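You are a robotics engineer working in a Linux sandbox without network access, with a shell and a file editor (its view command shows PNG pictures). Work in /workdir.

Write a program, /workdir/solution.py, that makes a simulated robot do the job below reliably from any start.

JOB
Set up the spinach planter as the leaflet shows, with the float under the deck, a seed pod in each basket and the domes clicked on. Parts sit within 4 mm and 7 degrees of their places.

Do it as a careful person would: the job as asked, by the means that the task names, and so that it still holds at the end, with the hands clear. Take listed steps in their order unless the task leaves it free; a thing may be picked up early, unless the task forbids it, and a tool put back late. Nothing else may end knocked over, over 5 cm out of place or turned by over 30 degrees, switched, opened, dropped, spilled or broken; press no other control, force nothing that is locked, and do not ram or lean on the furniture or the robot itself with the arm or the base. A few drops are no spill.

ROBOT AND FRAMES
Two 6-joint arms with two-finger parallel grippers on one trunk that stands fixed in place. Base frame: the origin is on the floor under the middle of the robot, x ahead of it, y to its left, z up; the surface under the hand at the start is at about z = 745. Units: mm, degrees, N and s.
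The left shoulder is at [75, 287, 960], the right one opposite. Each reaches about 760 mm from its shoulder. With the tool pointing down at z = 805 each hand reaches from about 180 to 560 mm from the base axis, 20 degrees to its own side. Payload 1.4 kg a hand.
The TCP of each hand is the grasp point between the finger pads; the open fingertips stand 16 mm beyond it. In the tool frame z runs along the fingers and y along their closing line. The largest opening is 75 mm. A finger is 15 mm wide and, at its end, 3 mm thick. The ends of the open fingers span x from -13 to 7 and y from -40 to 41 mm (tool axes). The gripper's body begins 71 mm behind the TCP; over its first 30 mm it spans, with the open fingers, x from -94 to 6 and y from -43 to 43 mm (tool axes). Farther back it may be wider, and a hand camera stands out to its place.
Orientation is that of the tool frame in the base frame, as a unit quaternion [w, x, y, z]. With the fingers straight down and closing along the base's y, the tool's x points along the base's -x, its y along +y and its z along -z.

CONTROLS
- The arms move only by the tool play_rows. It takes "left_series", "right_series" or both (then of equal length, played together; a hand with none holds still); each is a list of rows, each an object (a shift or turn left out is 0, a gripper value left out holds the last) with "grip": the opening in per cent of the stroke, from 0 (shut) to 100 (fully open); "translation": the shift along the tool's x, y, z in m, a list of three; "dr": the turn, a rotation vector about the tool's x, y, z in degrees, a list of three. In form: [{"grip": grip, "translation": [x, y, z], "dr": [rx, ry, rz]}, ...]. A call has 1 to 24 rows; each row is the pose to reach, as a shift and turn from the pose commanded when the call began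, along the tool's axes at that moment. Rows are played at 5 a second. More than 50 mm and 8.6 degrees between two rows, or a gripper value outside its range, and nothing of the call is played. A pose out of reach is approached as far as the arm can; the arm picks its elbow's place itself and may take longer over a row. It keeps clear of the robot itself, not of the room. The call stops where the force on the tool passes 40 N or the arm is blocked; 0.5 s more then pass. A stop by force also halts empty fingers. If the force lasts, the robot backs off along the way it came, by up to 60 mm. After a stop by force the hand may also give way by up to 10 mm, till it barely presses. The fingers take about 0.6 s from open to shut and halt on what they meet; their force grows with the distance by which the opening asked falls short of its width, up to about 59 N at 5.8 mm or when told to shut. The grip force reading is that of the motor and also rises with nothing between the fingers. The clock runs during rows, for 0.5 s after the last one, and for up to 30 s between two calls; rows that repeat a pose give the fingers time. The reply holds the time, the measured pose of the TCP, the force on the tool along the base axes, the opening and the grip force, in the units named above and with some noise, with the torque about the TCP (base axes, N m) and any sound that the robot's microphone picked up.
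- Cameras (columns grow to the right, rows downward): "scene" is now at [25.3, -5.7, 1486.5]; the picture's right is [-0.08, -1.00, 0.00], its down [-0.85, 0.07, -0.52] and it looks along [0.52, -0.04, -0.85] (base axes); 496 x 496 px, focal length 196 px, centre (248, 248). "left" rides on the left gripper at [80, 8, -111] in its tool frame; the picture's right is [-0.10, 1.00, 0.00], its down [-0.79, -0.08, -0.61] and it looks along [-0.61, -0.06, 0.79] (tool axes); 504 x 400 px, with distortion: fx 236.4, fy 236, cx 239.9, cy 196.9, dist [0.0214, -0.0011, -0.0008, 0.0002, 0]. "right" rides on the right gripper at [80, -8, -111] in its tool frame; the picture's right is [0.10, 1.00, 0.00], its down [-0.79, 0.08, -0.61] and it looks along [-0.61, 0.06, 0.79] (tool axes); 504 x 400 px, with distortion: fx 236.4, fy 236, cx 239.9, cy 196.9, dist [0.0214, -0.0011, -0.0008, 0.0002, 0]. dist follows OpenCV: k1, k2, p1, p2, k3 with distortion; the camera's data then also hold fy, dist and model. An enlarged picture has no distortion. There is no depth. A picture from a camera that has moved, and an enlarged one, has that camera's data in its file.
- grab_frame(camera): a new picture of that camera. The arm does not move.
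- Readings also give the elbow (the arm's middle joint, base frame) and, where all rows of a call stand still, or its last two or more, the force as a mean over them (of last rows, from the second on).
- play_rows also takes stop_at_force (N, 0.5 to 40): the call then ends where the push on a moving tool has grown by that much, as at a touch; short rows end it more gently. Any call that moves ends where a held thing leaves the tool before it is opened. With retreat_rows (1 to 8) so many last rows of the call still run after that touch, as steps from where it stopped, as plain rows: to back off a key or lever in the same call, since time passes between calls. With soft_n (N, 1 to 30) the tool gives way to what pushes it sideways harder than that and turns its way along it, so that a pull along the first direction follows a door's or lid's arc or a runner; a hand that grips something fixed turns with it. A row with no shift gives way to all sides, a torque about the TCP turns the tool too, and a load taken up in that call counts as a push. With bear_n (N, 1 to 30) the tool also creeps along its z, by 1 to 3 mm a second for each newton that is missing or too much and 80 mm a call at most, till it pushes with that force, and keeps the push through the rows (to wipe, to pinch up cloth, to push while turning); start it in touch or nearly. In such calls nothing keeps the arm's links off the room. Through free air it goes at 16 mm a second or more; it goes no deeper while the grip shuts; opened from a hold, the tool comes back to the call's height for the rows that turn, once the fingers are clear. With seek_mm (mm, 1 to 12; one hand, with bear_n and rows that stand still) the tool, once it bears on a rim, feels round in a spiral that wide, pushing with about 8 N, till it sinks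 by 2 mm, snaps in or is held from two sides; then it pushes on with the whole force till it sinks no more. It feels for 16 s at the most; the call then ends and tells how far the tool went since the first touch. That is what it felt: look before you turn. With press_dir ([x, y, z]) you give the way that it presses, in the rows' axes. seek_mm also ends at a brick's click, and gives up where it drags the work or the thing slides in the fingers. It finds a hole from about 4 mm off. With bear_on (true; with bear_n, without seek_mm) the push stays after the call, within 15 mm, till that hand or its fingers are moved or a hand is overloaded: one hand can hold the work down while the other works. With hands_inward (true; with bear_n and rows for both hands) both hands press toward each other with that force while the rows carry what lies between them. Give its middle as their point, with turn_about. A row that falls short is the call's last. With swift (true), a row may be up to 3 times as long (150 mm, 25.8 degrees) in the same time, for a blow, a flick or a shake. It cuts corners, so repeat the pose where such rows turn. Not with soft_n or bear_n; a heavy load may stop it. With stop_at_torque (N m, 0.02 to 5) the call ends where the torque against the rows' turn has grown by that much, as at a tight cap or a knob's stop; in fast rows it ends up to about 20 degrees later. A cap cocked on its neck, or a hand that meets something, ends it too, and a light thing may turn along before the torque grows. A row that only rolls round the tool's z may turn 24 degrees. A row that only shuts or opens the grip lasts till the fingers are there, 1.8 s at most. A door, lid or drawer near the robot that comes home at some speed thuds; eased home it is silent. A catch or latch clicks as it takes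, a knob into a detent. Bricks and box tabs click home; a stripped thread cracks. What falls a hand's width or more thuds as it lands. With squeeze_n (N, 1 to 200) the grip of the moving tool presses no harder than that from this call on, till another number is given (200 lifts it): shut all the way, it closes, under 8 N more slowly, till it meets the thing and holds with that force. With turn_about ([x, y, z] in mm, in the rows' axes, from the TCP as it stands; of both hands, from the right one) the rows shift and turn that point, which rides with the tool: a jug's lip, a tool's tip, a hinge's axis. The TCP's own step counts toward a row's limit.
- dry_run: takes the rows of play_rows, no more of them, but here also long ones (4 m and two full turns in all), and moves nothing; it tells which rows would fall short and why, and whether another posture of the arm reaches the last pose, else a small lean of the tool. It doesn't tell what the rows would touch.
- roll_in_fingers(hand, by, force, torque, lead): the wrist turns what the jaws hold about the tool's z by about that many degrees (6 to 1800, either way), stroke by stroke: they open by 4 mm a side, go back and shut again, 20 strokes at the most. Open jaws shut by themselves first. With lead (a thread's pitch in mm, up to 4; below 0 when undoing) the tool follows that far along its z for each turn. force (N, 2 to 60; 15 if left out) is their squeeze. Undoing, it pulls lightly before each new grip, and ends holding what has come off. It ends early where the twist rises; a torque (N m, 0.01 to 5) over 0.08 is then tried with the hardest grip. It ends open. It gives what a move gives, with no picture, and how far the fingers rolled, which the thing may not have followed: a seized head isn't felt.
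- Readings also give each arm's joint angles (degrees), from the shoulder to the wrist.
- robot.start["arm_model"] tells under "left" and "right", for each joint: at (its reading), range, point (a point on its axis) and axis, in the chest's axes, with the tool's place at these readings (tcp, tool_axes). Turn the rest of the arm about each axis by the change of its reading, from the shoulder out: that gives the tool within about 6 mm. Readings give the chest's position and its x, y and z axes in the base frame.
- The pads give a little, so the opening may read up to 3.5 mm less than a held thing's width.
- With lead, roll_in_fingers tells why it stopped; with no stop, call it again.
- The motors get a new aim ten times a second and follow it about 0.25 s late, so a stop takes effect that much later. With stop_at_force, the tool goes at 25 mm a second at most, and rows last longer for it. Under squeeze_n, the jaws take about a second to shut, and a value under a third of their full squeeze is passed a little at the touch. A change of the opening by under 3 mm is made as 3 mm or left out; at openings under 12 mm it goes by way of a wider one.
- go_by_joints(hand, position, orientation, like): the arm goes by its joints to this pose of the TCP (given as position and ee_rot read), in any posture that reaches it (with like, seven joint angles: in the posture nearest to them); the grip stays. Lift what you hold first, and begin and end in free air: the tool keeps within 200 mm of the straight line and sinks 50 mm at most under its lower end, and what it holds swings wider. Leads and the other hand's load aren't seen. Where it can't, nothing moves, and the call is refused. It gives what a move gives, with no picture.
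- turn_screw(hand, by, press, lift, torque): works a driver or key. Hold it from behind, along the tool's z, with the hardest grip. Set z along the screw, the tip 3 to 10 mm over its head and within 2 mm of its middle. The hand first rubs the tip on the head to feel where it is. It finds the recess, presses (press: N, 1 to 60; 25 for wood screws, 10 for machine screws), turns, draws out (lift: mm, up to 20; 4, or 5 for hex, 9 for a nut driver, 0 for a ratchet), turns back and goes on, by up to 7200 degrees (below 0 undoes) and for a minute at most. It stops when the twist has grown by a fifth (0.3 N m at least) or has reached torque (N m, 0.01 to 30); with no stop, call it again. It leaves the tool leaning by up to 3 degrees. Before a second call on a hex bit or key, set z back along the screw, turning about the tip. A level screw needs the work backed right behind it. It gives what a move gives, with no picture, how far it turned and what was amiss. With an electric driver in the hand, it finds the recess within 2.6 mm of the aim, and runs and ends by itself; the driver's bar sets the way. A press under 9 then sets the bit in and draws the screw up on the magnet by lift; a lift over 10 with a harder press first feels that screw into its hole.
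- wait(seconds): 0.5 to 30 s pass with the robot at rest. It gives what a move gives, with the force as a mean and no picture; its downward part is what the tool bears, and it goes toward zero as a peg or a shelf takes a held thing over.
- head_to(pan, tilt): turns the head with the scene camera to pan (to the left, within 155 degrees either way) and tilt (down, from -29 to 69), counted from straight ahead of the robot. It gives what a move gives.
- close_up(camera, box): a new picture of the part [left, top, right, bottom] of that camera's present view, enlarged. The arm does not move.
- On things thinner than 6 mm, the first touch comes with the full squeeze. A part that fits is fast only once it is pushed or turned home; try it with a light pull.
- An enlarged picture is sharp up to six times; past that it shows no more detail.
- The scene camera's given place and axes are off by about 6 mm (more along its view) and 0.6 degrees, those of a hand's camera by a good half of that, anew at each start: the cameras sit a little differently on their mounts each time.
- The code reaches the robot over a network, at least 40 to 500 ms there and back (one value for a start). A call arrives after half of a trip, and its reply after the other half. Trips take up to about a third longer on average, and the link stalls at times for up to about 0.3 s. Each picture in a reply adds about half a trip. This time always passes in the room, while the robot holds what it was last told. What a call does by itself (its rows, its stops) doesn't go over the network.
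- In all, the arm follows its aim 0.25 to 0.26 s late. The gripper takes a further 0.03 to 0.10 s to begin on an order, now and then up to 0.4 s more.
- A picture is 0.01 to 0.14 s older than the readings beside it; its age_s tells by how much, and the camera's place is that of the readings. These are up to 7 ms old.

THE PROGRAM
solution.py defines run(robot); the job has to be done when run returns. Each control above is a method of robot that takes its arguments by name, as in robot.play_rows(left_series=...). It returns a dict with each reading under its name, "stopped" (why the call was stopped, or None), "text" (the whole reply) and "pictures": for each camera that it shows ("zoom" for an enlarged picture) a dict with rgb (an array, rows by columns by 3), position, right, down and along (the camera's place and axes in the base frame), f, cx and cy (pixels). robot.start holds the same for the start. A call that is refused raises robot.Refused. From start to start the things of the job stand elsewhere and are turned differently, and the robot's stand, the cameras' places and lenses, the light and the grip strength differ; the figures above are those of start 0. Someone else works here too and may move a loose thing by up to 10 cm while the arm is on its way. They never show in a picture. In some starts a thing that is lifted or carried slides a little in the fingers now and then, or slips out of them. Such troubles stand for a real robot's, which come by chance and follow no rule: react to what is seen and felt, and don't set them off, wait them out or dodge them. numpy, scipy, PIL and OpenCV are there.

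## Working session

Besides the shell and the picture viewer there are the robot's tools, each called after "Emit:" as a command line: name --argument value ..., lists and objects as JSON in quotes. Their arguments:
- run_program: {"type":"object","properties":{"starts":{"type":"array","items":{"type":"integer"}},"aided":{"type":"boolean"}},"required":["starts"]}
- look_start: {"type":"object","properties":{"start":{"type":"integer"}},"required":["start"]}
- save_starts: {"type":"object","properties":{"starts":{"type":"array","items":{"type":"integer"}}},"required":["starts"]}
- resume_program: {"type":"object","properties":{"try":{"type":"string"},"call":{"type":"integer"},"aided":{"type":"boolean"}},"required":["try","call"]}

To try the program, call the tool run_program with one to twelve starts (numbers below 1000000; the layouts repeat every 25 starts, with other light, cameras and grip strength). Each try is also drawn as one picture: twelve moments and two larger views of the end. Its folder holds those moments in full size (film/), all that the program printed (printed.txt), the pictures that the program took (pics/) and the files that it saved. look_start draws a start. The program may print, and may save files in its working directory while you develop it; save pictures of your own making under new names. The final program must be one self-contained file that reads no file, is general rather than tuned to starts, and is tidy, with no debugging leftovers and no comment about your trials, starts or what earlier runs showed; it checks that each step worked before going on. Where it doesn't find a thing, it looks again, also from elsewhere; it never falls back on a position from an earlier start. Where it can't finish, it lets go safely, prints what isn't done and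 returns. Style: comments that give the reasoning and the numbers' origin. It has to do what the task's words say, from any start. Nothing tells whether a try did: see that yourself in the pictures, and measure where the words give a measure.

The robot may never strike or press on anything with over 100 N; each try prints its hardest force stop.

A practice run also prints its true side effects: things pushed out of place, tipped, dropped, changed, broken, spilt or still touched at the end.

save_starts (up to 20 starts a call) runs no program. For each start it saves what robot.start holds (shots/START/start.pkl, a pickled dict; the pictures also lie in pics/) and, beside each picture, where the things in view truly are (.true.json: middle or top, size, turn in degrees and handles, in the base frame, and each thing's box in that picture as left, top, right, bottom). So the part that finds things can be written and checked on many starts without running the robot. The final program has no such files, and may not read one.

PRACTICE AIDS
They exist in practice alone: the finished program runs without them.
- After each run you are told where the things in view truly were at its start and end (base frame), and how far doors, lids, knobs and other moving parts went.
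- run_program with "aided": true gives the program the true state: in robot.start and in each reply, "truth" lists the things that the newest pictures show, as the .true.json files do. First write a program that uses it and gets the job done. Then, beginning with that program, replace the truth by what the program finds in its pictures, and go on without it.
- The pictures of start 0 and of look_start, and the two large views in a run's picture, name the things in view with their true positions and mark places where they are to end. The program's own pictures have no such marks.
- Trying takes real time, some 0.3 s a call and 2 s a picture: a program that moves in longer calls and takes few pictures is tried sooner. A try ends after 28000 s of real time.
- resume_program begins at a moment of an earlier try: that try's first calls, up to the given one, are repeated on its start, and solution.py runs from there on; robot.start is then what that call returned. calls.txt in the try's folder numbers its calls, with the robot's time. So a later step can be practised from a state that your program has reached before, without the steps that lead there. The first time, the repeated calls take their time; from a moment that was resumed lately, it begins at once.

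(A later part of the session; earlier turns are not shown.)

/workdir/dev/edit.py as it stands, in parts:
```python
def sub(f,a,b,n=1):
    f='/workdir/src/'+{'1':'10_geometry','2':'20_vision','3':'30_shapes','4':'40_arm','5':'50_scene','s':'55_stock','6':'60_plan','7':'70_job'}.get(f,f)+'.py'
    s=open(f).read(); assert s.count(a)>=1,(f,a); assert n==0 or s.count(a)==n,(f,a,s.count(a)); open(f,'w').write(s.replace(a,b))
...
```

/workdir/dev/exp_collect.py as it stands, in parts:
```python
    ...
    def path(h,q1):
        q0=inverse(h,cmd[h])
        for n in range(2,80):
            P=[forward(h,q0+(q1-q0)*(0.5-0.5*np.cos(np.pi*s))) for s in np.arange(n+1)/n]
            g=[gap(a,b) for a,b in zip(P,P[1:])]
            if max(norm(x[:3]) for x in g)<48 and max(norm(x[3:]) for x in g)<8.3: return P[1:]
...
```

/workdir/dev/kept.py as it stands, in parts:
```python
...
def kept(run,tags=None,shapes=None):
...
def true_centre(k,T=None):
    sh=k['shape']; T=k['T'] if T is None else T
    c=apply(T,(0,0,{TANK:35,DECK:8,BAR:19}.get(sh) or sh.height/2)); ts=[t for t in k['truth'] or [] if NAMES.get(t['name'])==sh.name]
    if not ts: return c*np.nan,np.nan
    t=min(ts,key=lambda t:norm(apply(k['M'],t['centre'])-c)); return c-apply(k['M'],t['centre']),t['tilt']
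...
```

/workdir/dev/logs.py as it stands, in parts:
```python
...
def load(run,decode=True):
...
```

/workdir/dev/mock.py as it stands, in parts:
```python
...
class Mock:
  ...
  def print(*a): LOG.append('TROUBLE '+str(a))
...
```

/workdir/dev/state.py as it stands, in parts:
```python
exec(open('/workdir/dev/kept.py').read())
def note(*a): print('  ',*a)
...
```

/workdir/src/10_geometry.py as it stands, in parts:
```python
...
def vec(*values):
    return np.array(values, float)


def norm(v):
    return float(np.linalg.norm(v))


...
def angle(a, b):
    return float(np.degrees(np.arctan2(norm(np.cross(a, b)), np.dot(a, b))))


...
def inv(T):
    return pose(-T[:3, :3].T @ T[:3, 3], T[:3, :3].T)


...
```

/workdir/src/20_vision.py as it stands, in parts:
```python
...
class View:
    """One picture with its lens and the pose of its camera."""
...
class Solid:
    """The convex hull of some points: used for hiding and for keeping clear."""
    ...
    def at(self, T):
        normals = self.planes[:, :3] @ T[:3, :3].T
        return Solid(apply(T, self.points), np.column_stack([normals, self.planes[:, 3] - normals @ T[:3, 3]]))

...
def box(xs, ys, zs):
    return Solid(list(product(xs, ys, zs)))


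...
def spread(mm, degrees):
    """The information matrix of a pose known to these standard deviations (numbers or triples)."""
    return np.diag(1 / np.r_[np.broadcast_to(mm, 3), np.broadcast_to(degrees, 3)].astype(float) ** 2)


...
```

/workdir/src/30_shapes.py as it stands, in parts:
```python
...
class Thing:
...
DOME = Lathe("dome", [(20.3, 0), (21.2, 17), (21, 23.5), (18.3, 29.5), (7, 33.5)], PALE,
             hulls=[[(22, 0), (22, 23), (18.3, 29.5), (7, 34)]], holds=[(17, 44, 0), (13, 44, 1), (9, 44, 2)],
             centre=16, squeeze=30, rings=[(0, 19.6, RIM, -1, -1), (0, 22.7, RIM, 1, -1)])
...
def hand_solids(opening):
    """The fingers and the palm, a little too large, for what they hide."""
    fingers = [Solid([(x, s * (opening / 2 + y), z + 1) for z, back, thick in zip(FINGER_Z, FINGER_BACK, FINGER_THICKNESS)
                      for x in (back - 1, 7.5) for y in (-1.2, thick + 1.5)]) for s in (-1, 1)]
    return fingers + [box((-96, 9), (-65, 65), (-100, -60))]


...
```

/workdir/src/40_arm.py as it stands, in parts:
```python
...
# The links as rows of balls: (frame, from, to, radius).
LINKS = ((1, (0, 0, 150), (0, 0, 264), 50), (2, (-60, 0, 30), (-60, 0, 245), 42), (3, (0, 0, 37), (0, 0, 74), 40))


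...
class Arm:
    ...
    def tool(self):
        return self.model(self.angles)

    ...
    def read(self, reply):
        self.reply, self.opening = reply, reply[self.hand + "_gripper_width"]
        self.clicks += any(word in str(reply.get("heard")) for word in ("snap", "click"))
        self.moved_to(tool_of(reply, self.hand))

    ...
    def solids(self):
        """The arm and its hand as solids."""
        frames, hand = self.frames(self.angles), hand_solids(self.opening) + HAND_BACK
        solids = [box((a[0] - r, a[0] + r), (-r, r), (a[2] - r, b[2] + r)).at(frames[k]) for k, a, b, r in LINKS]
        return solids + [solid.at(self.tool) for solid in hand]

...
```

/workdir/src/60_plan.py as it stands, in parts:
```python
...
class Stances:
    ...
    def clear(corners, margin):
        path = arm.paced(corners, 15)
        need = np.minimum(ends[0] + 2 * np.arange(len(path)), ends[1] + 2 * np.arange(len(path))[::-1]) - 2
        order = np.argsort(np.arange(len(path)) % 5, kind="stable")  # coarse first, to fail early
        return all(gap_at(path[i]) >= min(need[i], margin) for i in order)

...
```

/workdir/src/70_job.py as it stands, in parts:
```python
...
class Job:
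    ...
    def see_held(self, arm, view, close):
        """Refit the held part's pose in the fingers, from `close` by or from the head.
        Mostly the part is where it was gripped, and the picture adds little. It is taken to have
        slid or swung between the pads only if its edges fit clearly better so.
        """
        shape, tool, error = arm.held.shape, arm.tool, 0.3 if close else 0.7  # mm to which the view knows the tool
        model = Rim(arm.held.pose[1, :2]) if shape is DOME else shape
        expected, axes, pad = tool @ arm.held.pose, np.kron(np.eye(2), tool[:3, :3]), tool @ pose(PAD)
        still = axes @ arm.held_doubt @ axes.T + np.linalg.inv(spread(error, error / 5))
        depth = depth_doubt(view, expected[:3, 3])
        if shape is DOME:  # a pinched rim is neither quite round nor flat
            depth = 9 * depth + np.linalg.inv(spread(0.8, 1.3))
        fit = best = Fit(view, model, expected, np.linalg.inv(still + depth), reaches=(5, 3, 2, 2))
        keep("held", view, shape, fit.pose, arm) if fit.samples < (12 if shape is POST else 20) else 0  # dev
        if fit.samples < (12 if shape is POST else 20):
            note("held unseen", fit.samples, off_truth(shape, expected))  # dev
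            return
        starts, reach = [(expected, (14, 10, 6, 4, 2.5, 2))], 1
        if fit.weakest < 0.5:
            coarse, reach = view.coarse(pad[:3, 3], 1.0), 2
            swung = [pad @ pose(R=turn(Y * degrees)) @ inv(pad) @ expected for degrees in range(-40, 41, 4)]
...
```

```bash
cd /workdir && cat src/20_vision.py; cat dev/harness.py; cat dev/edit.py
```

```text
# ---------------------------------------------------------------------------
# Pictures, and the fitting of a known shape to the edges in them
# ---------------------------------------------------------------------------
class View:
    """One picture with its lens and the pose of its camera."""

    def __init__(self, picture):
        self.rgb = picture["rgb"]
        self.smooth = cv2.GaussianBlur(self.rgb.astype(np.float32), (0, 0), 0.6)
        self.size = vec(self.rgb.shape[1], self.rgb.shape[0])
        self.f = vec(picture["f"], picture.get("fy", picture["f"]))
        self.centre = vec(picture["cx"], picture["cy"]) - 0.5  # to OpenCV's pixel centres
        self.dist = np.asarray(picture.get("dist", np.zeros(5)), float)
        u, _, vt = np.linalg.svd(np.column_stack([picture["right"], picture["down"], picture["along"]]))
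        self.given = pose(picture["position"], u @ vt)
        self.pose = self.given.copy()
        self.blockers = []  # solids that hide what lies behind them
        self.fingers = []   # solids against which no edge is trusted, before or behind

    @property
    def eye(self):
        return self.pose[:3, 3]

    def coarse(self, point, grain):
        """The same view, shrunk if need be so that a pixel is at least `grain` mm at a point."""
        shrink = int(4 * grain * self.scale(point)) / 4
        if shrink <= 1:
            return self
        view = copy(self)
        view.size = np.round(self.size / shrink)
        view.f, view.centre = self.f * view.size / self.size, (self.centre + 0.5) * view.size / self.size - 0.5
        view.smooth = cv2.GaussianBlur(cv2.resize(self.smooth, view.size.astype(int), interpolation=cv2.INTER_AREA), (0, 0), 0.6)
        return view

    def lens(self, points):
        """Pixels of points given in the camera's own frame."""
        p = points[..., :2] / np.maximum(points[..., 2:], 1.0)
        if self.dist.any():
            k1, k2, p1, p2, _ = self.dist
            x, y = np.clip(p[..., 0], -2, 2), np.clip(p[..., 1], -2, 2)
            r2 = x * x + y * y
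            s = 1 + k1 * r2 + k2 * r2 * r2
            p = np.stack([x * s + 2 * p1 * x * y + p2 * (r2 + 2 * x * x),
                          y * s + p1 * (r2 + 2 * y * y) + 2 * p2 * x * y], -1)
        return p * self.f + self.centre

    def project(self, points):
        return self.lens(apply(inv(self.pose), points))

    def ray(self, pixel):
        p = (np.asarray(pixel, float) - self.centre) / self.f
        p = p / (1 + self.dist[0] * (p * p).sum(-1, keepdims=True))
        d = np.concatenate([p, np.ones_like(p[..., :1])], -1) @ self.pose[:3, :3].T
        return d / np.linalg.norm(d, axis=-1, keepdims=True)

    def on_plane(self, pixel, z):
        d = self.ray(pixel)
        return self.eye + d * ((z - self.eye[2]) / d[..., 2:])

    def within(self, pixels, margin=3):
        return ((pixels > margin) & (pixels < self.size - 1 - margin)).all(-1)

    def scale(self, point):
        """Pixels per mm at a point."""
        return self.f[0] / max((point - self.eye) @ self.pose[:3, 2], 20.0)

    def silhouette(self, solids, size=None, corner=0):
        """The pixels that some solids cover, in the whole picture or in a window of it."""
        mask = np.zeros((self.size if size is None else size)[::-1].astype(int), np.uint8)
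        for solid in solids:
            local = apply(inv(self.pose), solid.points)
            if local[:, 2].max() > 20:
                pixels = np.clip(self.lens(local) - corner, -4000, 4000)
                cv2.fillConvexPoly(mask, cv2.convexHull(np.round(8 * pixels).astype(np.int32)), 1, shift=3)
        return mask

    def colours(self, pixels):
        flat = pixels.reshape(len(pixels), -1, 2).astype(np.float32)
        out = cv2.remap(self.smooth, flat, None, cv2.INTER_LINEAR, borderMode=cv2.BORDER_REPLICATE)
        return out.reshape(pixels.shape[:-1] + (3,))


class Solid:
    """The convex hull of some points: used for hiding and for keeping clear."""

    def __init__(self, points, planes=None):
        self.points = np.asarray(points, float)
        self.planes = np.unique(ConvexHull(self.points).equations.round(4), axis=0) if planes is None else planes

    def at(self, T):
        normals = self.planes[:, :3] @ T[:3, :3].T
        return Solid(apply(T, self.points), np.column_stack([normals, self.planes[:, 3] - normals @ T[:3, 3]]))

    def hides(self, eye, points):
        start = self.planes[:, :3] @ eye + self.planes[:, 3]
        rate = (points - eye) @ self.planes[:, :3].T
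        t = -start / np.where(abs(rate) < 1e-9, 1e-9, rate)
        enters = np.where(rate < 0, t, 0.0).max(-1)
        leaves = np.where(rate >= 0, t, 1.0).min(-1)
        return (enters < leaves) & (enters < 1 - 1.5 / np.linalg.norm(points - eye, axis=-1))


def box(xs, ys, zs):
    return Solid(list(product(xs, ys, zs)))


class Room:
    """Solids that are to be kept clear of. What moves among them is described by balls (x, y, z, radius)."""

    def __init__(self, solids):
        self.planes = np.float32(np.vstack([solid.planes for solid in solids]))
        self.firsts = np.cumsum([0] + [len(solid.planes) for solid in solids[:-1]])

    def gaps(self, balls):
        """For each solid, its distance from the nearest ball."""
        heights = self.planes[:, :3] @ np.float32(balls[:, :3].T) + self.planes[:, 3:]
        return (np.maximum.reduceat(heights, self.firsts) - balls[:, 3]).min(1)


# A tone is a mix of log colours, so that the strength of the light drops out of a step in it.
# It is higher on the part's side of an edge than on the other side.
WHITE = vec(-0.5, 0.0, 1.5)   # white plastic has the blue that wood, deck and shadow lack
GREEN = vec(-2.0, 3.0, -1.0)
RED = vec(1.5, -1.5, 0.0)
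DARK = vec(-1.0, -0.3, 0.3)
PALE = vec(-2.5, 1.5, 1.0)    # a clear dome or steel, against the orange of the wood
RIM = vec(-1.5, 2.0, 0.5)     # the cut edge of a dome, which catches the light, against wood
CUT = vec(-1.0, 2.5, 2.5)     # the same against anything
ANY = vec(0, 0, 0)            # an edge whose brighter side is not known


def logs(rgb):
    return np.log(rgb + 12.0)


def strength(tones, inner, outer):
    """How well steps from one colour to another suit their edges' tones."""
    step, tones = logs(inner) - logs(outer), tones[:, None]
    return np.where(tones.any(-1), (step * tones).sum(-1), np.abs(step).mean(-1))


def edges(points, tangents, outward, tone, weight=1.0):
    """Edge samples as rows of: point, tangent, direction away from the part, tone, weight."""
    columns = [np.broadcast_to(c, (len(points), 3)) for c in (points, tangents, outward, tone)]
    return np.column_stack(columns + [np.full(len(points), weight)])


def line(a, b, outward, tone, step=6.0, weight=1.0):
    a, b = vec(*a), vec(*b)
    n = max(int(norm(b - a) / step), 2)
    return edges(a + (b - a) * ((np.arange(n) + 0.5) / n)[:, None], unit(b - a), outward, tone, weight)


def circle(centre, radius, tone, side=1.0, n=24, weight=1.0):
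    """A level circle; side is 1 where the part lies inside it and -1 for a hole."""
    a = np.arange(n) * 2 * np.pi / n
    out = np.column_stack([np.cos(a), np.sin(a), 0 * a])
    return edges(vec(*centre) + radius * out, np.cross(Z, out), side * out, tone, weight)


def rectangle(half_x, half_y, z, tone, side=1.0, trim=2.0):
    """Four level lines; the short ones are sampled more densely so that they count enough."""
    rows = []
    for s in (-1, 1):
        rows.append(line((s * half_x, trim - half_y, z), (s * half_x, half_y - trim, z), s * side * X, tone, 8))
        rows.append(line((trim - half_x, s * half_y, z), (half_x - trim, s * half_y, z), s * side * Y, tone, 4))
    return np.vstack(rows)


class Trace:
    """The edges of a shape at pose T that a view can show."""

    def __init__(self, view, shape, T):
        rows = shape.outline(apply(inv(T), view.eye))
        world = apply(T, rows[:, :3])
        local = apply(inv(view.pose), world)
        keep = view.within(view.lens(local)) & (local[:, 2] > 20)
        for solid in view.blockers:
            keep &= ~solid.hides(view.eye, world)
        for solid in view.fingers:
            keep &= ~solid.hides(view.eye, 3 * world - 2 * view.eye)
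        rows, local = rows[keep], local[keep]
        R = view.pose[:3, :3].T @ T[:3, :3]
        self.view, self.points, self.tones, self.weights = view, rows[:, :3], rows[:, 9:12], rows[:, 12]
        self.pixels = view.lens(local)
        along = view.lens(local + 0.5 * rows[:, 3:6] @ R.T) - self.pixels
        along /= np.maximum(np.linalg.norm(along, axis=1, keepdims=True), 1e-9)
        across = np.column_stack([-along[:, 1], along[:, 0]])
        out = view.lens(local + 0.5 * rows[:, 6:9] @ R.T) - self.pixels
        self.along, self.normals = along, across * np.sign((across * out).sum(1, keepdims=True) + 1e-12)

    def score(self, shifts, width=1.5):
        """The edges' mean contrast (-1 to 1) when the trace is moved by each of these pixel shifts."""
        at = self.pixels[:, None] + shifts
        off = width * self.normals[:, None]
        s = np.tanh(strength(self.tones, self.view.colours(at - off), self.view.colours(at + off)) / 0.4)
        return (self.weights @ (s * self.view.within(at, 1))) / max(self.weights.sum(), 1e-9)

    def search(self, reach):
        """For each edge sample, the offset to the best step along its normal and whether there is one."""
        s = np.arange(-reach - 2.5, reach + 2.6, 0.5)
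        at = self.pixels[:, None] + s[:, None] * self.normals[:, None]
        rgb = sum(self.view.colours(at + k * self.along[:, None]) for k in (-1.0, 0.0, 1.0)) / 3
        inner, outer, s = rgb[:, :-5], rgb[:, 5:], (s[:-5] + s[5:]) / 2
        steps = strength(self.tones, inner, outer)
        peak = np.zeros_like(steps, bool)
        peak[:, 2:-2] = (steps[:, 2:-2] >= steps[:, 1:-3]) & (steps[:, 2:-2] > steps[:, 3:-1])
        merit = peak * np.sqrt(np.maximum(steps, 0)) * np.exp(-0.5 * (s / (reach + 1)) ** 2)
        best = np.clip(merit.argmax(1), 2, len(s) - 3)
        i = np.arange(len(best))
        # The log tone picks the step; the plain colours place it, as blur mixes them evenly.
        change = ((inner - outer) * (inner - outer)[i, best][:, None]).sum(-1)
        near = best[:, None] + np.arange(-1, 2)
        top = near[i, change[i[:, None], near].argmax(1)]
        a, b, c = change[i, top - 1], change[i, top], change[i, top + 1]
        offset = s[top] + 0.5 * np.clip(0.5 * (c - a) / np.maximum(2 * b - a - c, 1e-6), -1, 1)
        return offset, (merit[i, best] > 0) & (steps[i, best] > 0.07)


def spread(mm, degrees):
    """The information matrix of a pose known to these standard deviations (numbers or triples)."""
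    return np.diag(1 / np.r_[np.broadcast_to(mm, 3), np.broadcast_to(degrees, 3)].astype(float) ** 2)


def spread_about(pivot, T, mm, degrees):
    """The same for pose T, where the deviations are those of the frame `pivot` along its own axes."""
    A = np.kron(np.eye(2), pivot[:3, :3].T)
    A[:3, 3:] = pivot[:3, :3].T @ np.radians(np.cross(np.eye(3), pivot[:3, 3] - T[:3, 3])).T
    return A.T @ spread(mm, degrees) @ A


class Fit:
    """The pose of a shape that best explains the edges in a view, near an expected pose.

    prior is the information matrix of `expected`. After the fit, `seen` is the information that
    the picture alone gave, `count` how many of the `samples` of edges in view were found, `support`
    their share, `weakest` that share for the worst direction (a long part that was moved lengthwise
    keeps its long edges), and `surprise` the squared distance from what was expected, in deviations.
    """

    def __init__(self, view, shape, expected, prior, start=None, reaches=(6, 4, 2.5, 2)):
        self.pose = T = expected if start is None else start
        view = view.coarse(T[:3, 3], shape.grain)
        self.expected, self.prior, self.seen = expected, prior, np.zeros((6, 6))
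        self.samples = self.count = self.support = self.weakest = self.surprise = 0
        # A seventh unknown widens the whole outline, as glare or an error of 0.1 mm in a size would.
        held = np.pad(prior, (0, 1))
        held[6, 6] = 1 / (0.3 ** 2 + (0.1 * view.scale(T[:3, 3])) ** 2)
        for reach in reaches:
            trace = Trace(view, shape, T)
            if len(trace.points) < 6:
                return
            offset, found = trace.search(reach)
            arm = trace.points @ T[:3, :3].T
            J = ((view.project(T[:3, 3] + arm + 0.05 * np.eye(3)[:, None]) - trace.pixels) * trace.normals).sum(-1).T / 0.05
            J = np.column_stack([J, np.radians(np.cross(arm, J)), np.ones(len(J))])
            # Neighbouring samples err alike, so they count as 40 independent ones at most.
            weight = found * trace.weights * min(1.0, 40 / max(found @ trace.weights, 1)) / (0.3 + 0.1 * reach) ** 2
            step, pull = np.zeros(7), np.r_[gap(T, expected), 0]
            for width in (reach, reach / 2, reach / 3, reach / 3):
                w = weight / (1 + ((offset - J @ step) / width) ** 2) ** 2
                H = J.T @ (J * w[:, None])
                step = np.linalg.solve(H + held, J.T @ (w * offset) + held @ pull)
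            T = nudged(T, step[:6])
        good = found & (abs(offset - J @ step) < 1.0)
        self.pose, self.count, self.support = T, int(good.sum()), float(trace.weights @ good / trace.weights.sum())
        self.samples, self.seen = len(good), H[:6, :6] - np.outer(H[6, :6], H[6, :6]) / (H + held)[6, 6]
        self.surprise = float((step - pull) @ held @ (step - pull))
        some, every = (J.T @ (J * w[:, None]) + held for w in (good * trace.weights, trace.weights))
        self.weakest = min(float(eigh(some, every, eigvals_only=True)[0]), self.support)

    def with_doubt(self, before, error):
        """The pose and its covariance, if the expected pose has the covariance `before` and what the
        picture tells has a further error of this covariance."""
        share = np.linalg.inv(np.eye(6) + self.seen @ error)
        doubt = np.linalg.inv(np.linalg.inv(before) + share @ self.seen)
        return nudged(self.expected, doubt @ share @ (self.prior + self.seen) @ gap(self.expected, self.pose)), doubt


def depth_doubt(view, point, share=0.008):
    """The covariance of a pose's distance from the eye: that is judged from size, to about 0.8 per cent."""
    ray = np.r_[share * (point - view.eye), 0, 0, 0]
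    return np.outer(ray, ray)


def slide(view, shape, T, radius, step=1.5):
    """T moved across the view to where its outline has the most contrast, and that contrast."""
    trace = Trace(view, shape, T)
    if len(trace.points) < 6:
        return T, 0.0
    k = np.arange(-int(radius / step), int(radius / step) + 1) * step
    shifts = np.array([(u, v) for u in k for v in k if np.hypot(u, v) <= radius])
    score = trace.score(shifts, max(1.5, step))
    best = (score - 0.05 * ((shifts / radius) ** 2).sum(1)).argmax()
    middle = trace.pixels.mean(0)
    R = swing(view.ray(middle), view.ray(middle + shifts[best]))
    return pose(view.eye + R @ (T[:3, 3] - view.eye), R @ T[:3, :3]), float(score[best])


def scan(view, shape, T, shifts):
    """The contrast of a shape's outline when it is moved from T by each of these 3-D shifts."""
    rows = shape.outline(apply(inv(T), view.eye))
    inner, outer = (view.project(apply(T, rows[:, :3] + side * rows[:, 6:9])[:, None] + shifts) for side in (-2.5, 2.5))
    steps = strength(rows[:, 9:12], view.colours(inner), view.colours(outer))
    return (np.tanh(steps / 0.2) * view.within(outer)).mean(0)

# ---- development only: log every call for replay ----
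import pickle as _pk, traceback as _tb, time as _time
np.set_printoptions(precision=1, suppress=True, linewidth=220, legacy='1.25')
_NAMES = {'net basket': 'basket', 'spinach seed pod': 'pod', 'grow dome': 'dome', 'water float': 'float', 'lamp post': 'post',
          'planter deck': 'deck', 'grow light bar': 'light bar', 'planter tank': 'tank'}
_D = {}
_SH = {s.name: s for s in (DECK, BAR, BASKET, POD, DOME, FLOAT, POST)}
def _pack(r):
    r = dict(r)
    r['pictures'] = {c: dict(p, rgb=cv2.imencode('.png', p['rgb'], [cv2.IMWRITE_PNG_COMPRESSION, 1])[1]) for c, p in r.get('pictures', {}).items()}
    return r
class _Logged:
    def __init__(s, robot):
        s._r = robot; s.start = robot.start; s.Refused = robot.Refused
        if _STATE: s.start = dict(robot.start, pictures={h: robot.grab_frame(camera=h)['pictures'][h] for h in HANDS})
        s._f = open('log.pkl', 'wb'); _pk.dump(('start', {}, _pack(robot.start)), s._f); s.n = 0; s.truth = robot.start.get('truth'); s.last = None
    def __getattr__(s, name):
        f = getattr(s._r, name)
        def call(**k):
            s.n += 1
            try: r = f(**k)
            except s.Refused as e:
                _pk.dump((name, k, {'refused': str(e)}), s._f); s._f.flush(); note('REFUSED', name, e); raise
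            _pk.dump((name, k, _pack(r)), s._f); s._f.flush()
            s.truth = r.get('truth', s.truth)
            if r.get('heard') or r.get('stopped'): note('HEARD', r.get('heard'), r.get('stopped'))
            for a in _D['job'].arms.values() if s.truth and 'M' in _D else ():
                if a.held and name == 'play_rows':
                    q = inverse(a.hand, tool_of(r, a.hand)); T = a.model(q); t, c = _nearest(a.held.shape, T @ a.held.pose)
                    if t:
                        now = np.r_[apply(inv(T) @ _D['M'], t['centre'])]
                        if s.last is not None and s.last[0] is a and s.last[2] == s.n - 1 and 4.5 < norm(now - s.last[1]) and norm(now) < 80 + 100 * (a.held.shape is POST): note('SLIDE', a.held.shape.name, now - s.last[1], t['centre'], t['tilt'])
                        s.last = a, now, s.n
                elif a.held and s.last: s.last = s.last[0], s.last[1], s.n
            return r
        return call
def note(*a):
    _D['out'].write('[%d] %s\n' % (_D['R'].n, ' '.join(str(x) for x in a).replace('array', ''))); _D['out'].flush()
def keep(tag, view, shape, T, arm=None):
    sc = _D.get('scene')
    _pk.dump(dict(n=_D['R'].n, tag=tag, pose=view.pose, shape=shape.name, T=T, tool=arm and arm.tool, opening=arm and arm.opening, M=_D.get('M'),
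                  blockers=[(s.points, s.planes) for s in view.blockers], fingers=[(s.points, s.planes) for s in view.fingers], tank=sc and sc.tank, board=sc and hasattr(sc, 'board') and sc.board.pose,
                  held=arm and arm.held and arm.held.pose, doubt=arm and arm.held_doubt, fitted=sc and [(t.shape.name, t.pose) for t in sc.fitted]), _D['keep']); _D['keep'].flush()
def _truths(name):
    return [t for t in _D['R'].truth or [] if _NAMES.get(t['name'], t['name']) == name or name in t['name']]
def dev_frame(sc):
    _D['scene'] = sc
    d = _truths('deck')
    if d: _D['true_tank'] = pose(vec(d[0]['centre'][0] - 100, d[0]['centre'][1], 757)); _D['M'] = sc.tank @ inv(_D['true_tank'])
def _nearest(shape, T):
    c = apply(T, (0, 0, {TANK: 35}.get(shape) or shape.height / 2))
    ts = _truths(shape.name)
    if not ts or 'M' not in _D: return None, c
    return min(ts, key=lambda t: norm(apply(_D['M'], t['centre']) - c)), c
def off_truth(shape, T):
    t, c = _nearest(shape, T)
    head = '%s@%s t%.0f' % (shape.name, c.round(), angle(T[:3, 2], Z))
    return head if t is None else head + ' ERR %s t%s' % (c - apply(_D['M'], t['centre']), t.get('tilt'))
def in_tank(shape, T):
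    t, c = _nearest(shape, T)
    return None if t is None else (apply(inv(_D['scene'].tank) @ _D['M'], t['centre']), t.get('tilt'), t.get('yaw'))
def dev_trace(e):
    if not isinstance(e, Trouble): note('PRINT', _tb.format_exc()[-400:])
_STATE = _STATES = None
_ONLY = None
def dev_skip(job, seat):
    k = _D['i'] = _D.get('i', -1) + 1
    if _STATE and k < _D['k']: return True
    if _ONLY and not _ONLY(job, k, seat): return True
    sc = job.scene; th = lambda t: (t.shape.name, t.pose)
    st = dict(k=k, n0=_D.get('n0', 0), n=_D['R'].n + _D.get('n0', 0), tank=sc.tank, tank_then=sc.tank_then, loose=[th(t) for t in sc.loose], fitted=[th(t) for t in sc.fitted], holder=sc.holder.pose, board=sc.board.pose,
              clutter=[s.points for s in sc.clutter], M=_D.get('M'), true_tank=_D.get('true_tank'), correction=sc.head.correction, wanted=[s.name for s in sc.wanted],
              last_seen={s.name: T for s, T in sc.last_seen.items()},
              arms={h: {n: getattr(a, n) for n in ('errors', 'covariance', 'aim', 'load', 'base_angle', 'mount', 'q')} for h, a in job.arms.items()})
    _pk.dump(st, open('state%02d.pkl' % k, 'wb'))
    note('=====', k, seat.shape.name, 'cpu', round(_time.process_time()))
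def dev_start(job):
    _D['job'] = job
    if not _STATE: return False
    import base64
    st = _pk.loads(base64.b64decode(_STATE)); S = _SH
    sc = job.scene = Scene.__new__(Scene)
    _D.update(scene=sc, k=st['k'], n0=st['n'], true_tank=st['true_tank'])
    if st['M'] is not None: _D['M'] = st['M']
    sc.tank = st['tank']; sc.tank_then = st.get('tank_then', st['tank']); sc.loose = [Thing(S[n], T) for n, T in st['loose']]; sc.fitted = [Thing(S[n], T) for n, T in st['fitted']]
    sc.holder = Thing(HOLDER, st['holder']); sc.clutter = [Solid(p) for p in st['clutter']]
    sc.wanted = [S[n] for n in st['wanted']]; sc.last_seen = {S[n]: T for n, T in st['last_seen'].items()}
    sc.board = Board.__new__(Board); sc.board.pose = st['board']
    sc.board.solids = [box((0, 2000), (-2000, 2000), (0, BENCH_Z)), box(*zip(-BOARD_HALF, BOARD_HALF), (-20, 0)).at(sc.board.pose)]
    sc.head = Head.__new__(Head); sc.head.robot = job.robot; sc.head.correction = st['correction']
    sc.head.whole = View(job.robot.grab_frame(camera='scene')['pictures']['scene']); sc.head.whole.pose = st['correction'] @ sc.head.whole.given
    for h, a in job.arms.items(): a.__dict__.update(st['arms'][h])
    return True
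_run = run
def run(robot):
    import builtins
    global _STATE
    if _STATES: _STATE = _STATES[min(_STATES, key=lambda c: abs(c - robot.start['clock']))]
    _D.update(out=open('out.txt', 'w'), keep=open('keep.pkl', 'wb'), R=_Logged(robot)); lines = []
    def _print(*a):
        lines.append(' '.join(str(x) for x in a)); note('PRINT', lines[-1])
    globals()['print'] = _print
    try: _run(_D['R'])
    except Exception: _print(_tb.format_exc()[-500:])
    builtins.print('\n'.join(lines)[-600:])
def sub(f,a,b,n=1):
    f='/workdir/src/'+{'1':'10_geometry','2':'20_vision','3':'30_shapes','4':'40_arm','5':'50_scene','s':'55_stock','6':'60_plan','7':'70_job'}.get(f,f)+'.py'
    s=open(f).read(); assert s.count(a)>=1,(f,a); assert n==0 or s.count(a)==n,(f,a,s.count(a)); open(f,'w').write(s.replace(a,b))
def between(f,a,b,new):
    """replace from the start of a up to (not including) b"""
    g='/workdir/src/'+{'1':'10_geometry','2':'20_vision','3':'30_shapes','4':'40_arm','5':'50_scene','s':'55_stock','6':'60_plan','7':'70_job'}.get(f,f)+'.py'
    s=open(g).read(); assert s.count(a)==1,(a,s.count(a)); i=s.index(a); j=s.index(b,i) if b else len(s); open(g,'w').write(s[:i]+new+s[j:])
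```

```bash
cd /workdir && cp -r src /tmp/src_023 && cat /tmp/t1.py /tmp/t2.py; cat dev/kept.py dev/base.py dev/ev.sh dev/seg.sh resume.sh build.sh; ls /tmp/*.pkl; ls -d tries/* runs/* 2>/dev/null | tail -20; ls
```

```text
exec(open('/tmp/held2.py').read().split("def both")[0])
import time
NOTES=[]
def note(*a): NOTES.append(a)
def keep(*a): pass
def off_truth(*a): return ''
class A: pass
job=Job.__new__(Job); res={}
for i,r in enumerate(rows):
    k=prep(r, r['shape']!='dome'); a=A(); a.tool=k['tool']; a.held=Thing(k['shape'],k['held']); a.held_doubt=k['doubt']; NOTES.clear()
    e0,t=true_centre(k,a.tool@a.held.pose); t0=angle((a.tool@a.held.pose)[:3,2],Z); tag=''
    try: job.see_held(a,k['v'],r['hand'])
    except BadGrip: tag='BAD'
    T=a.tool@a.held.pose; e1,t=true_centre(k,T); t1=angle(T[:3,2],Z); t=np.nan if t is None else t
    if any(n[0].startswith('TAKEN') for n in NOTES): tag+='SLID'
    if any(n[0].startswith('held unseen') for n in NOTES): tag+='unseen'
    res.setdefault((r['shape'],r['hand']),[]).append((norm(e0),norm(e1),abs(t0-t),abs(t1-t)))
    if tag and tag!='unseen' or (norm(e1)>norm(e0)+1.5): print(i,r['run'],r['n'],r['shape'],r['hand'],tag,'e %.1f->%.1f tilt %.1f->%.1f (%.1f)'%(norm(e0),norm(e1),t0,t1,t),[n[1:5] for n in NOTES if n[0]=='held'])
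for key,v in res.items():
    v=np.array(v); v=v[v[:,0]<40]; print(key,len(v),np.nanmedian(v,0).round(1),np.nanpercentile(v,90,axis=0).round(1))
exec(open('/tmp/ring7.py').read().split("class Rim")[0])
KS=sum((kept(run,['again'],['dome']) for run in ['022_start%d'%s for s in (1,2,3,4,9,11)]),[])
import time
NOTES=[]
def note(*a): NOTES.append(a)
def off_truth(*a): return ''
for k in KS:
    T=k['T']; e0,t=true_centre(k,T); t0=time.time(); T1=by_its_rim(k['v'],T); e1,_=true_centre(k,T1)
    if T1 is not T or t>3: print(k['run'][4:],k['n'],'true',t,'tilt %.0f->%.0f'%(angle(T[:3,2],Z),angle(T1[:3,2],Z)),e0.round(1),e1.round(1),NOTES[-1][1:4],round(time.time()-t0,1))
print(len(KS))
exec(open('/workdir/dev/base.py').read())
SHAPES={s.name:s for s in (TANK,DECK,BAR,HOLDER,BASKET,POD,DOME,FLOAT,POST)}
NAMES={'net basket':'basket','spinach seed pod':'pod','grow dome':'dome','water float':'float','lamp post':'post','planter deck':'deck','grow light bar':'light bar'}
def kept(run,tags=None,shapes=None):
    L=load(run,False); K=[]
    with open(find(run).replace('log.pkl','keep.pkl'),'rb') as f:
        while True:
            try: k=pickle.load(f)
            except Exception: break
            if (tags and k['tag'] not in tags) or (shapes and k['shape'] not in shapes): continue
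            n=k['n']
            while not L[n][2].get('pictures'): n-=1
            p=dict(list(L[n][2]['pictures'].values())[0]); p['rgb']=cv2.imdecode(p['rgb'],1)
            v=k['v']=View(p); v.pose=k['pose']; v.blockers=[Solid(*b) for b in k['blockers']]; k['shape']=SHAPES[k['shape']]; k['truth']=L[n][2].get('truth'); k['run']=run
            if k['tool'] is not None: v.fingers=[s.at(k['tool']) for s in hand_solids(k['opening'])]
            K.append(k)
    return K
def true_centre(k,T=None):
    sh=k['shape']; T=k['T'] if T is None else T
    c=apply(T,(0,0,{TANK:35,DECK:8,BAR:19}.get(sh) or sh.height/2)); ts=[t for t in k['truth'] or [] if NAMES.get(t['name'])==sh.name]
    if not ts: return c*np.nan,np.nan
    t=min(ts,key=lambda t:norm(apply(k['M'],t['centre'])-c)); return c-apply(k['M'],t['centre']),t['tilt']
def tile(k,T=None,size=300,mm=110,mark=True):
    v=k['v']; T=k['T'] if T is None else T; c=apply(T,k['shape'].middle); s=size/(mm*v.scale(c))
    im=draw(v,[(k['shape'],T)] if mark else [],s); at=(v.project(c)+.5)*s
    im=cv2.getRectSubPix(im,(size,size),tuple(float(round(x)) for x in np.clip(at,0,v.size*s))); cv2.putText(im,'%s %d'%(k['tag'],k['n']),(2,12),0,0.45,(255,255,0)); return im
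import sys,glob; sys.path.insert(0,'/workdir/dev')
from logs import *
for _f in sorted(glob.glob('/workdir/src/*.py')): exec(compile(open(_f).read(),_f,'exec'))
np.set_printoptions(precision=2,suppress=True,linewidth=200)
def rectify(v,origin,a,b,na,nb,s,grid=10):
    # picture of the plane origin + i*a + j*b ; s px per mm; centred
    J,I=np.mgrid[0:int(nb*s),0:int(na*s)]
    P=origin+((I/s-na/2)[...,None])*a+((J/s-nb/2)[...,None])*b
    uv=v.project(P).astype(np.float32)
    im=cv2.remap(v.rgb,uv[...,0],uv[...,1],cv2.INTER_CUBIC)
    for k in range(-int(na/2/grid),int(na/2/grid)+1):
        x=int(round((k*grid+na/2)*s)); cv2.line(im,(x,0),(x,8),(0,255,255),1)
        if k%2==0: cv2.putText(im,str(k*grid),(x-10,20),0,0.35,(0,255,255))
    for k in range(-int(nb/2/grid),int(nb/2/grid)+1):
        y=int(round((k*grid+nb/2)*s)); cv2.line(im,(0,y),(8,y),(0,255,255),1); cv2.putText(im,str(k*grid),(10,y+4),0,0.35,(0,255,255))
    return im
def draw(v,items,scale=2,crop=None,found=True):
    im=cv2.resize(v.rgb,None,fx=scale,fy=scale,interpolation=cv2.INTER_CUBIC)
    allp=[]
    for shape,T in items:
        t=Trace(v,shape,T)
        if len(t.points)==0: continue
        off,f=t.search(2)
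        for p,o,k in zip(t.pixels,off,f):
            c=(0,255,255) if k and abs(o)<1 else (255,0,255)
            cv2.circle(im,tuple(np.round(((p+0.5)*scale-0.5)*8).astype(int).tolist()),8,c,-1,cv2.LINE_AA,3)
        allp.append(t.pixels)
    if crop and allp:
        c=(np.vstack(allp).min(0)+np.vstack(allp).max(0))/2*scale
        im=cv2.getRectSubPix(im,(crop,crop),(float(round(c[0])),float(round(c[1]))))
    return im
#!/bin/bash
# ev.sh RUN [pattern] [width]: events of a run, repeats folded
f=/workdir/runs/$1/out.txt
grep -E "${2:-PRINT|HEARD|MOVED|TAKEN|=====}" $f | grep -E '^\[' | sed -e 's/; trying again//' -e 's/ cpu [0-9]*//' -e 's/===== /#/' -e 's/  */ /g' -e 's/\[ /[/g' -e 's/PRINT //' -e 's/HEARD //' -e 's/the \([a-z ]*\) ended \(.*\) mm above and \(.*\) mm beside its place/\1 +\2\/\3/' -e 's/no place for the hands to pass the/nopass/' -e 's/ in the fingers//' -e 's/TAKEN as slid .*ERR/slid/' -e 's/snap None/snap/' -e 's/Not done.*//' | cut -c1-${3:-90} | awk '{k=$0; sub(/^\[[0-9]+\] /,"",k); if(k!=p) printf "%s | ", $0; p=k} END{print ""}' | sed -e 's/\(\[[0-9]*\] #[0-9]* [a-z]* | \)\+\(\[[0-9]*\] #\)/\2/g'
#!/bin/bash
# seg.sh RUN FROM TO [exclude] [width]
f=/workdir/runs/$1/out.txt
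awk -F'[][]' -v a=$2 -v b=$3 '$2>=a && $2<=b' $f | grep -v -E "settle|fingers|hole|trace|route${4:+|$4}" | sed -e 's/  */ /g' -e 's/\[ /[/g' -e 's/-0\. /0 /g' -e 's/\. / /g' -e 's/\.\]/]/g' -e 's/ slid .*\] \([a-z ]*@\)/ \1/' | cut -c1-${5:-150}
#!/bin/bash
# resume.sh "RUN:K RUN:K" [extra.py] -> dev build that goes on from those checkpoints; prints the call numbers
cd /workdir
cat src/*.py dev/harness.py $2 | grep -v '# final$' > solution.py
python3 - <<P
import pickle,base64,sys
sys.path.insert(0,'dev'); from logs import load
S={}
for a in "$1".split():
    run,k=a.split(':'); b=open('runs/%s/state%02d.pkl'%(run,int(k)),'rb').read(); st=pickle.loads(b); n=st['n']
    L=load(run,False); m=n-st.get('n0',0); clock=[r['clock'] for _,_,r in L[:m+1] if 'clock' in r][-1]
    print(run,'call',n,'clock',clock); S[clock]=base64.b64encode(b)
open('solution.py','a').write('\n_STATES = %r\n'%S)
P
python3 -m py_compile solution.py
#!/bin/bash
# build.sh exp.py  -> dev build with an experiment's run(); build.sh dev -> full program with log; build.sh final
cd /workdir
case $1 in
 final) cat src/*.py | grep -v '# dev$' | sed 's/  # final$//' > solution.py;;
 dev) cat src/*.py dev/harness.py | grep -v '# final$' > solution.py;;
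 *) cat src/*.py dev/harness.py "$@" | grep -v '# final$' > solution.py;;
esac
python3 -m py_compile solution.py && wc -l solution.py; date
/tmp/domes.pkl
/tmp/held.pkl
runs/020_start4
runs/020_start9
runs/021_start1
runs/021_start11
runs/021_start2
runs/021_start3
runs/021_start4
runs/021_start9
runs/022_start1
runs/022_start11
runs/022_start2
runs/022_start3
runs/022_start4
runs/022_start9
runs/023_start1
runs/023_start11
runs/023_start3
runs/023_start4
runs/023_start5
runs/023_start6
__pycache__
build.sh
dev
pics
resume.sh
runs
shots
solution.py
src
src_old
start0
```

```bash
cd /workdir && cat > /tmp/e1.py <<'EOF'
exec(open('/workdir/dev/edit.py').read())
sub('4','''LINKS = ((1, (0, 0, 150), (0, 0, 264), 50), (2, (-60, 0, 30), (-60, 0, 245), 42), (3, (0, 0, 37), (0, 0, 74), 40))''',
'''LINKS = ((1, (0, 0, 150), (0, 0, 264), 50), (2, (-60, 0, 30), (-60, 0, 245), 42),
         (3, (0, 0, 37), (0, 0, 74), 40), (3, (-72, 0, 72), (-35, 0, 72), 37))''')
sub('4','box((a[0] - r, a[0] + r), (-r, r)','box((a[0] - r, b[0] + r), (-r, r)')
sub('7','''        if shape is DOME:  # a pinched rim is neither quite round nor flat
            depth = 9 * depth + np.linalg.inv(spread(0.8, 1.3))
''','''        if shape is DOME:  # its pinched rim is neither quite round nor flat, and its smooth wall creeps on the pads
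            depth = depth + np.linalg.inv(spread(0.8, 1.3))
            still = still + axes @ np.diag(vec(2.5, 0, 2.5, 0, 0, 0) ** 2) @ axes.T
''')
EOF
python3 /tmp/e1.py
cat > /tmp/t8.py <<'EOF'
exec(open('/workdir/dev/kept.py').read())
import glob
runs=[os.path.basename(r) for r in sorted(glob.glob('/workdir/runs/02[23]_start*'))] if True else []
if not os.path.exists('/tmp/dh.pkl'):
    KS=sum((kept(run,['held'],['dome']) for run in runs),[])
    for k in KS: k['shape']='dome'; k['v']=k['v'].__dict__; k['v']['blockers']=[(s.points,s.planes) for s in k['v']['blockers']]; k['v']['fingers']=[]
    pickle.dump(KS,open('/tmp/dh.pkl','wb'))
KS=pickle.load(open('/tmp/dh.pkl','rb'))
for k in KS:
    v=View.__new__(View); v.__dict__.update(k['v']); v.blockers=[Solid(*b) for b in v.blockers]; v.fingers=[s.at(k['tool']) for s in hand_solids(k['opening'])]; k['v']=v; k['shape']=DOME
NOTES=[]
def note(*a): NOTES.append(a)
def keep(*a): pass
def off_truth(*a): return ''
class A: pass
job=Job.__new__(Job); res=[]
for k in KS:
    a=A(); a.tool=k['tool']; a.held=Thing(DOME,k['held']); a.held_doubt=k['doubt']; NOTES.clear()
    e0,t=true_centre(k,a.tool@a.held.pose); t0=angle((a.tool@a.held.pose)[:3,2],Z); tag=''
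    try: job.see_held(a,k['v'],True)
    except BadGrip: tag='BAD'
    T=a.tool@a.held.pose; e1,t=true_centre(k,T); t1=angle(T[:3,2],Z); t=np.nan if t is None else t
    if any(n[0].startswith('TAKEN') for n in NOTES): tag+='SLID'
    if any(n[0].startswith('held unseen') for n in NOTES): tag+='unseen'
    res.append((*e0,*e1,abs(t0-t),abs(t1-t)))
    if '-v' in sys.argv or tag or norm(e1)>3.5: print(k['run'][2:].replace('_start',':'),k['n'],tag,e0.round(1),e1.round(1),'tilt %.0f->%.0f (%.0f)'%(t0,t1,t),[n[1:4]+n[7:9] for n in NOTES if n[0]=='held'])
v=np.array(res); v=v[np.linalg.norm(v[:,:3],axis=1)<30]
print(len(v),np.nanmedian(v,0).round(1),np.nanpercentile(abs(v),75,axis=0).round(1),np.nanpercentile(abs(v),90,axis=0).round(1),sep='\n')
EOF
sed -i 's/^import glob/import glob,os/' /tmp/t8.py; time python3 /tmp/t8.py
```

```text
2:11 697  [ -4.7 -55.6  38. ] [ -4.1 -55.9  36.7] tilt 0->0 (0) [(0.9, 0.5, 47, 0.9, 0.48)]
2:11 712  [ -3.2 -55.6  39.2] [ -2.  -56.3  38.2] tilt 0->0 (0) [(0.92, 0.61, 48, 0.92, 0.59)]
2:11 729  [ -3.5 -56.2  38.4] [ -2.6 -56.8  37.8] tilt 0->0 (0) [(0.88, 0.43, 46, 0.88, 0.39)]
2:11 746  [ -2.6 -55.4  39.7] [ -2.  -55.9  39.3] tilt 0->0 (0) [(0.87, 0.42, 45, 0.87, 0.39)]
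2:11 853  [ 57.4 -55.5  40.1] [ 57.  -54.7  39.4] tilt 0->1 (0) [(0.94, 0.68, 49, 0.94, 0.67)]
2:2 661  [ 58.2 -55.7  37.6] [ 59.7 -57.1  38.3] tilt 0->1 (0) [(0.94, 0.85, 48, 0.94, 0.84)]
2:2 681  [ 58.5 -59.4  39.4] [ 59.1 -59.9  39.5] tilt 0->2 (0) [(0.92, 0.85, 48, 0.92, 0.84)]
2:2 698  [ 60.  -58.1  38.8] [ 60.6 -58.7  38.8] tilt 0->2 (0) [(0.92, 0.85, 48, 0.92, 0.84)]
2:2 713  [ 61.  -56.5  38.7] [ 61.6 -57.2  38.5] tilt 0->2 (0) [(0.94, 0.87, 49, 0.94, 0.86)]
2:2 750  [ 59.8 -55.2  38. ] [ 60.7 -53.1  39.3] tilt 0->1 (0) [(0.92, 0.61, 48, 0.92, 0.58)]
2:2 767  [ 60.8 -56.8  38.2] [ 61.2 -55.8  38.3] tilt 0->1 (0) [(0.9, 0.61, 47, 0.88, 0.58)]
2:2 905 SLID [ 0.   2.8 -7.7] [-0.3  2.7 -0.1] tilt 0->2 (1) [(0.24, 0.1, 12, 0.83, 0.49)]
2:3 397  [ 51.8 190.3 165.5] [ 51.6 188.4 165.4] tilt 90->90 (0) [(0.8, 0.31, 35, 0.82, 0.34)]
2:3 412  [-59.9 350.5 127. ] [-61.  348.4 126.6] tilt 0->1 (0) [(0.9, 0.75, 47, 0.9, 0.74)]
2:4 470 SLID [-2.  -1.4  2.5] [-2.8  1.8 -0.2] tilt 1->22 (25) [(0.22, 0.11, 11, 0.93, 0.62)]
2:4 479 SLID [-1.2 -2.8  2.6] [-1.7  0.1  0.1] tilt 0->21 (23) [(0.16, 0.06, 8, 0.95, 0.82)]
2:4 589  [ -2.2 -58.2  37.9] [ -1.9 -57.5  39.4] tilt 0->1 (0) [(0.88, 0.71, 46, 0.88, 0.7)]
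2:9 697  [ 58.4 -57.   43.5] [ 59.8 -58.1  44.8] tilt 0->1 (0) [(0.98, 0.91, 50, 0.98, 0.9)]
3:1 436  [ -84.3 -105.3   41.2] [ -84.1 -106.3   43.8] tilt 0->1 (0) [(0.96, 0.77, 50, 0.96, 0.76)]
3:11 517  [ 57.  -53.3  39. ] [ 57.  -53.2  38.5] tilt 1->1 (0) [(0.96, 0.86, 50, 0.96, 0.86)]
3:11 533  [ 60.2 -57.7  39.2] [ 60.2 -57.6  39. ] tilt 0->0 (0) [(0.92, 0.74, 48, 0.94, 0.82)]
3:3 348  [ 52.4 193.  165.3] [ 52.3 193.2 166.5] tilt 90->91 (0) [(0.81, 0.43, 38, 0.87, 0.36)]
3:3 363  [  1.5 353.7 126.6] [  1.1 354.  126.8] tilt 0->3 (0) [(0.94, 0.8, 48, 0.94, 0.8)]
3:4 436  [-3.2  2.1  6.8] [-2.8  1.8  2.2] tilt 1->2 (2) [(0.98, 0.89, 50, 0.98, 0.88)]
3:4 515  [-3.1  1.  -2.4] [-3.1  1.  -2.4] tilt 1->1 (1) [(0.19, 0.06, 10, 0.75, 0.38)]
3:4 533  [ 6.6 -5.4 -6.8] [ 6.7 -5.4 -6.6] tilt 0->1 (8) [(0.58, 0.08, 30, 0.73, 0.42)]
3:4 610  [1.1 0.4 3.3] [1.1 0.4 3.3] tilt 0->0 (24) [(0.09, 0.02, 4, 0.52, 0.18)]
3:4 639  [ 3.1 -1.9  1.6] [ 3.1 -1.9  1.6] tilt 0->0 (24) [(0.11, 0.02, 5, 0.55, 0.1)]
3:4 654  [ 3.1 -2.9  1.5] [ 3.1 -2.9  1.5] tilt 0->0 (23) [(0.09, 0.02, 4, 0.62, 0.17)]
3:4 669  [ 3.8 -3.   0.6] [ 3.8 -3.   0.6] tilt 0->0 (23) [(0.12, 0.02, 6, 0.53, 0.17)]
3:4 793 SLID [ 0.6  0.2 -5.4] [-0.8  2.6 -0.2] tilt 0->13 (14) [(0.12, 0.04, 6, 0.84, 0.44)]
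3:4 873  [-60.2 -53.   38.5] [-60.1 -53.8  40.9] tilt 0->1 (0) [(0.74, 0.25, 35, 0.74, 0.23)]
3:4 930  [ 78.1 -55.4  36.8] [ 78.1 -55.4  36.8] tilt 0->0 (0) [(0.27, 0.04, 13, 0.37, 0.1)]
3:4 1032  [ -0.8 -55.6  57.7] [ -2.2 -58.7  58.1] tilt 0->2 (0) [(0.83, 0.3, 43, 0.81, 0.2)]
3:4 1061  [ -1.5 -55.7  38. ] [ -1.5 -55.7  38. ] tilt 0->0 (0) [(0.42, 0.12, 18, 0.58, 0.1)]
3:4 1093  [ -2.9 -55.7  45.1] [ -2.9 -55.7  45.1] tilt 0->0 (0) [(0.27, 0.09, 14, 0.46, 0.17)]
3:4 1122  [ -4.1 -58.   50.3] [ -4.1 -58.   50.3] tilt 2->2 (0) [(0.22, 0.04, 11, 0.41, 0.25)]
3:4 1140  [ -4.1 -55.9  53.3] [ -4.1 -55.9  53.3] tilt 1->1 (0) [(0.25, 0.07, 13, 0.41, 0.15)]
3:5 507  [ 57.7 -55.6  37.9] [ 57.2 -54.8  38.4] tilt 1->1 (0) [(0.9, 0.52, 43, 0.9, 0.47)]
3:6 477  [  58.2 -106.5   40.6] [  58.1 -106.5   40.7] tilt 0->1 (0) [(0.88, 0.6, 45, 0.88, 0.57)]
64
[-0.2  0.4 -0.1 -0.3  0.2 -0.   0.7  0.6]
[1.8 2.1 2.2 1.4 1.6 1.1 1.8 1. ]
[ 2.9  2.7  4.6  2.6  2.   1.8 12.1  2.6]
real	0m10.401s
user	0m9.309s
sys	0m1.180s
```

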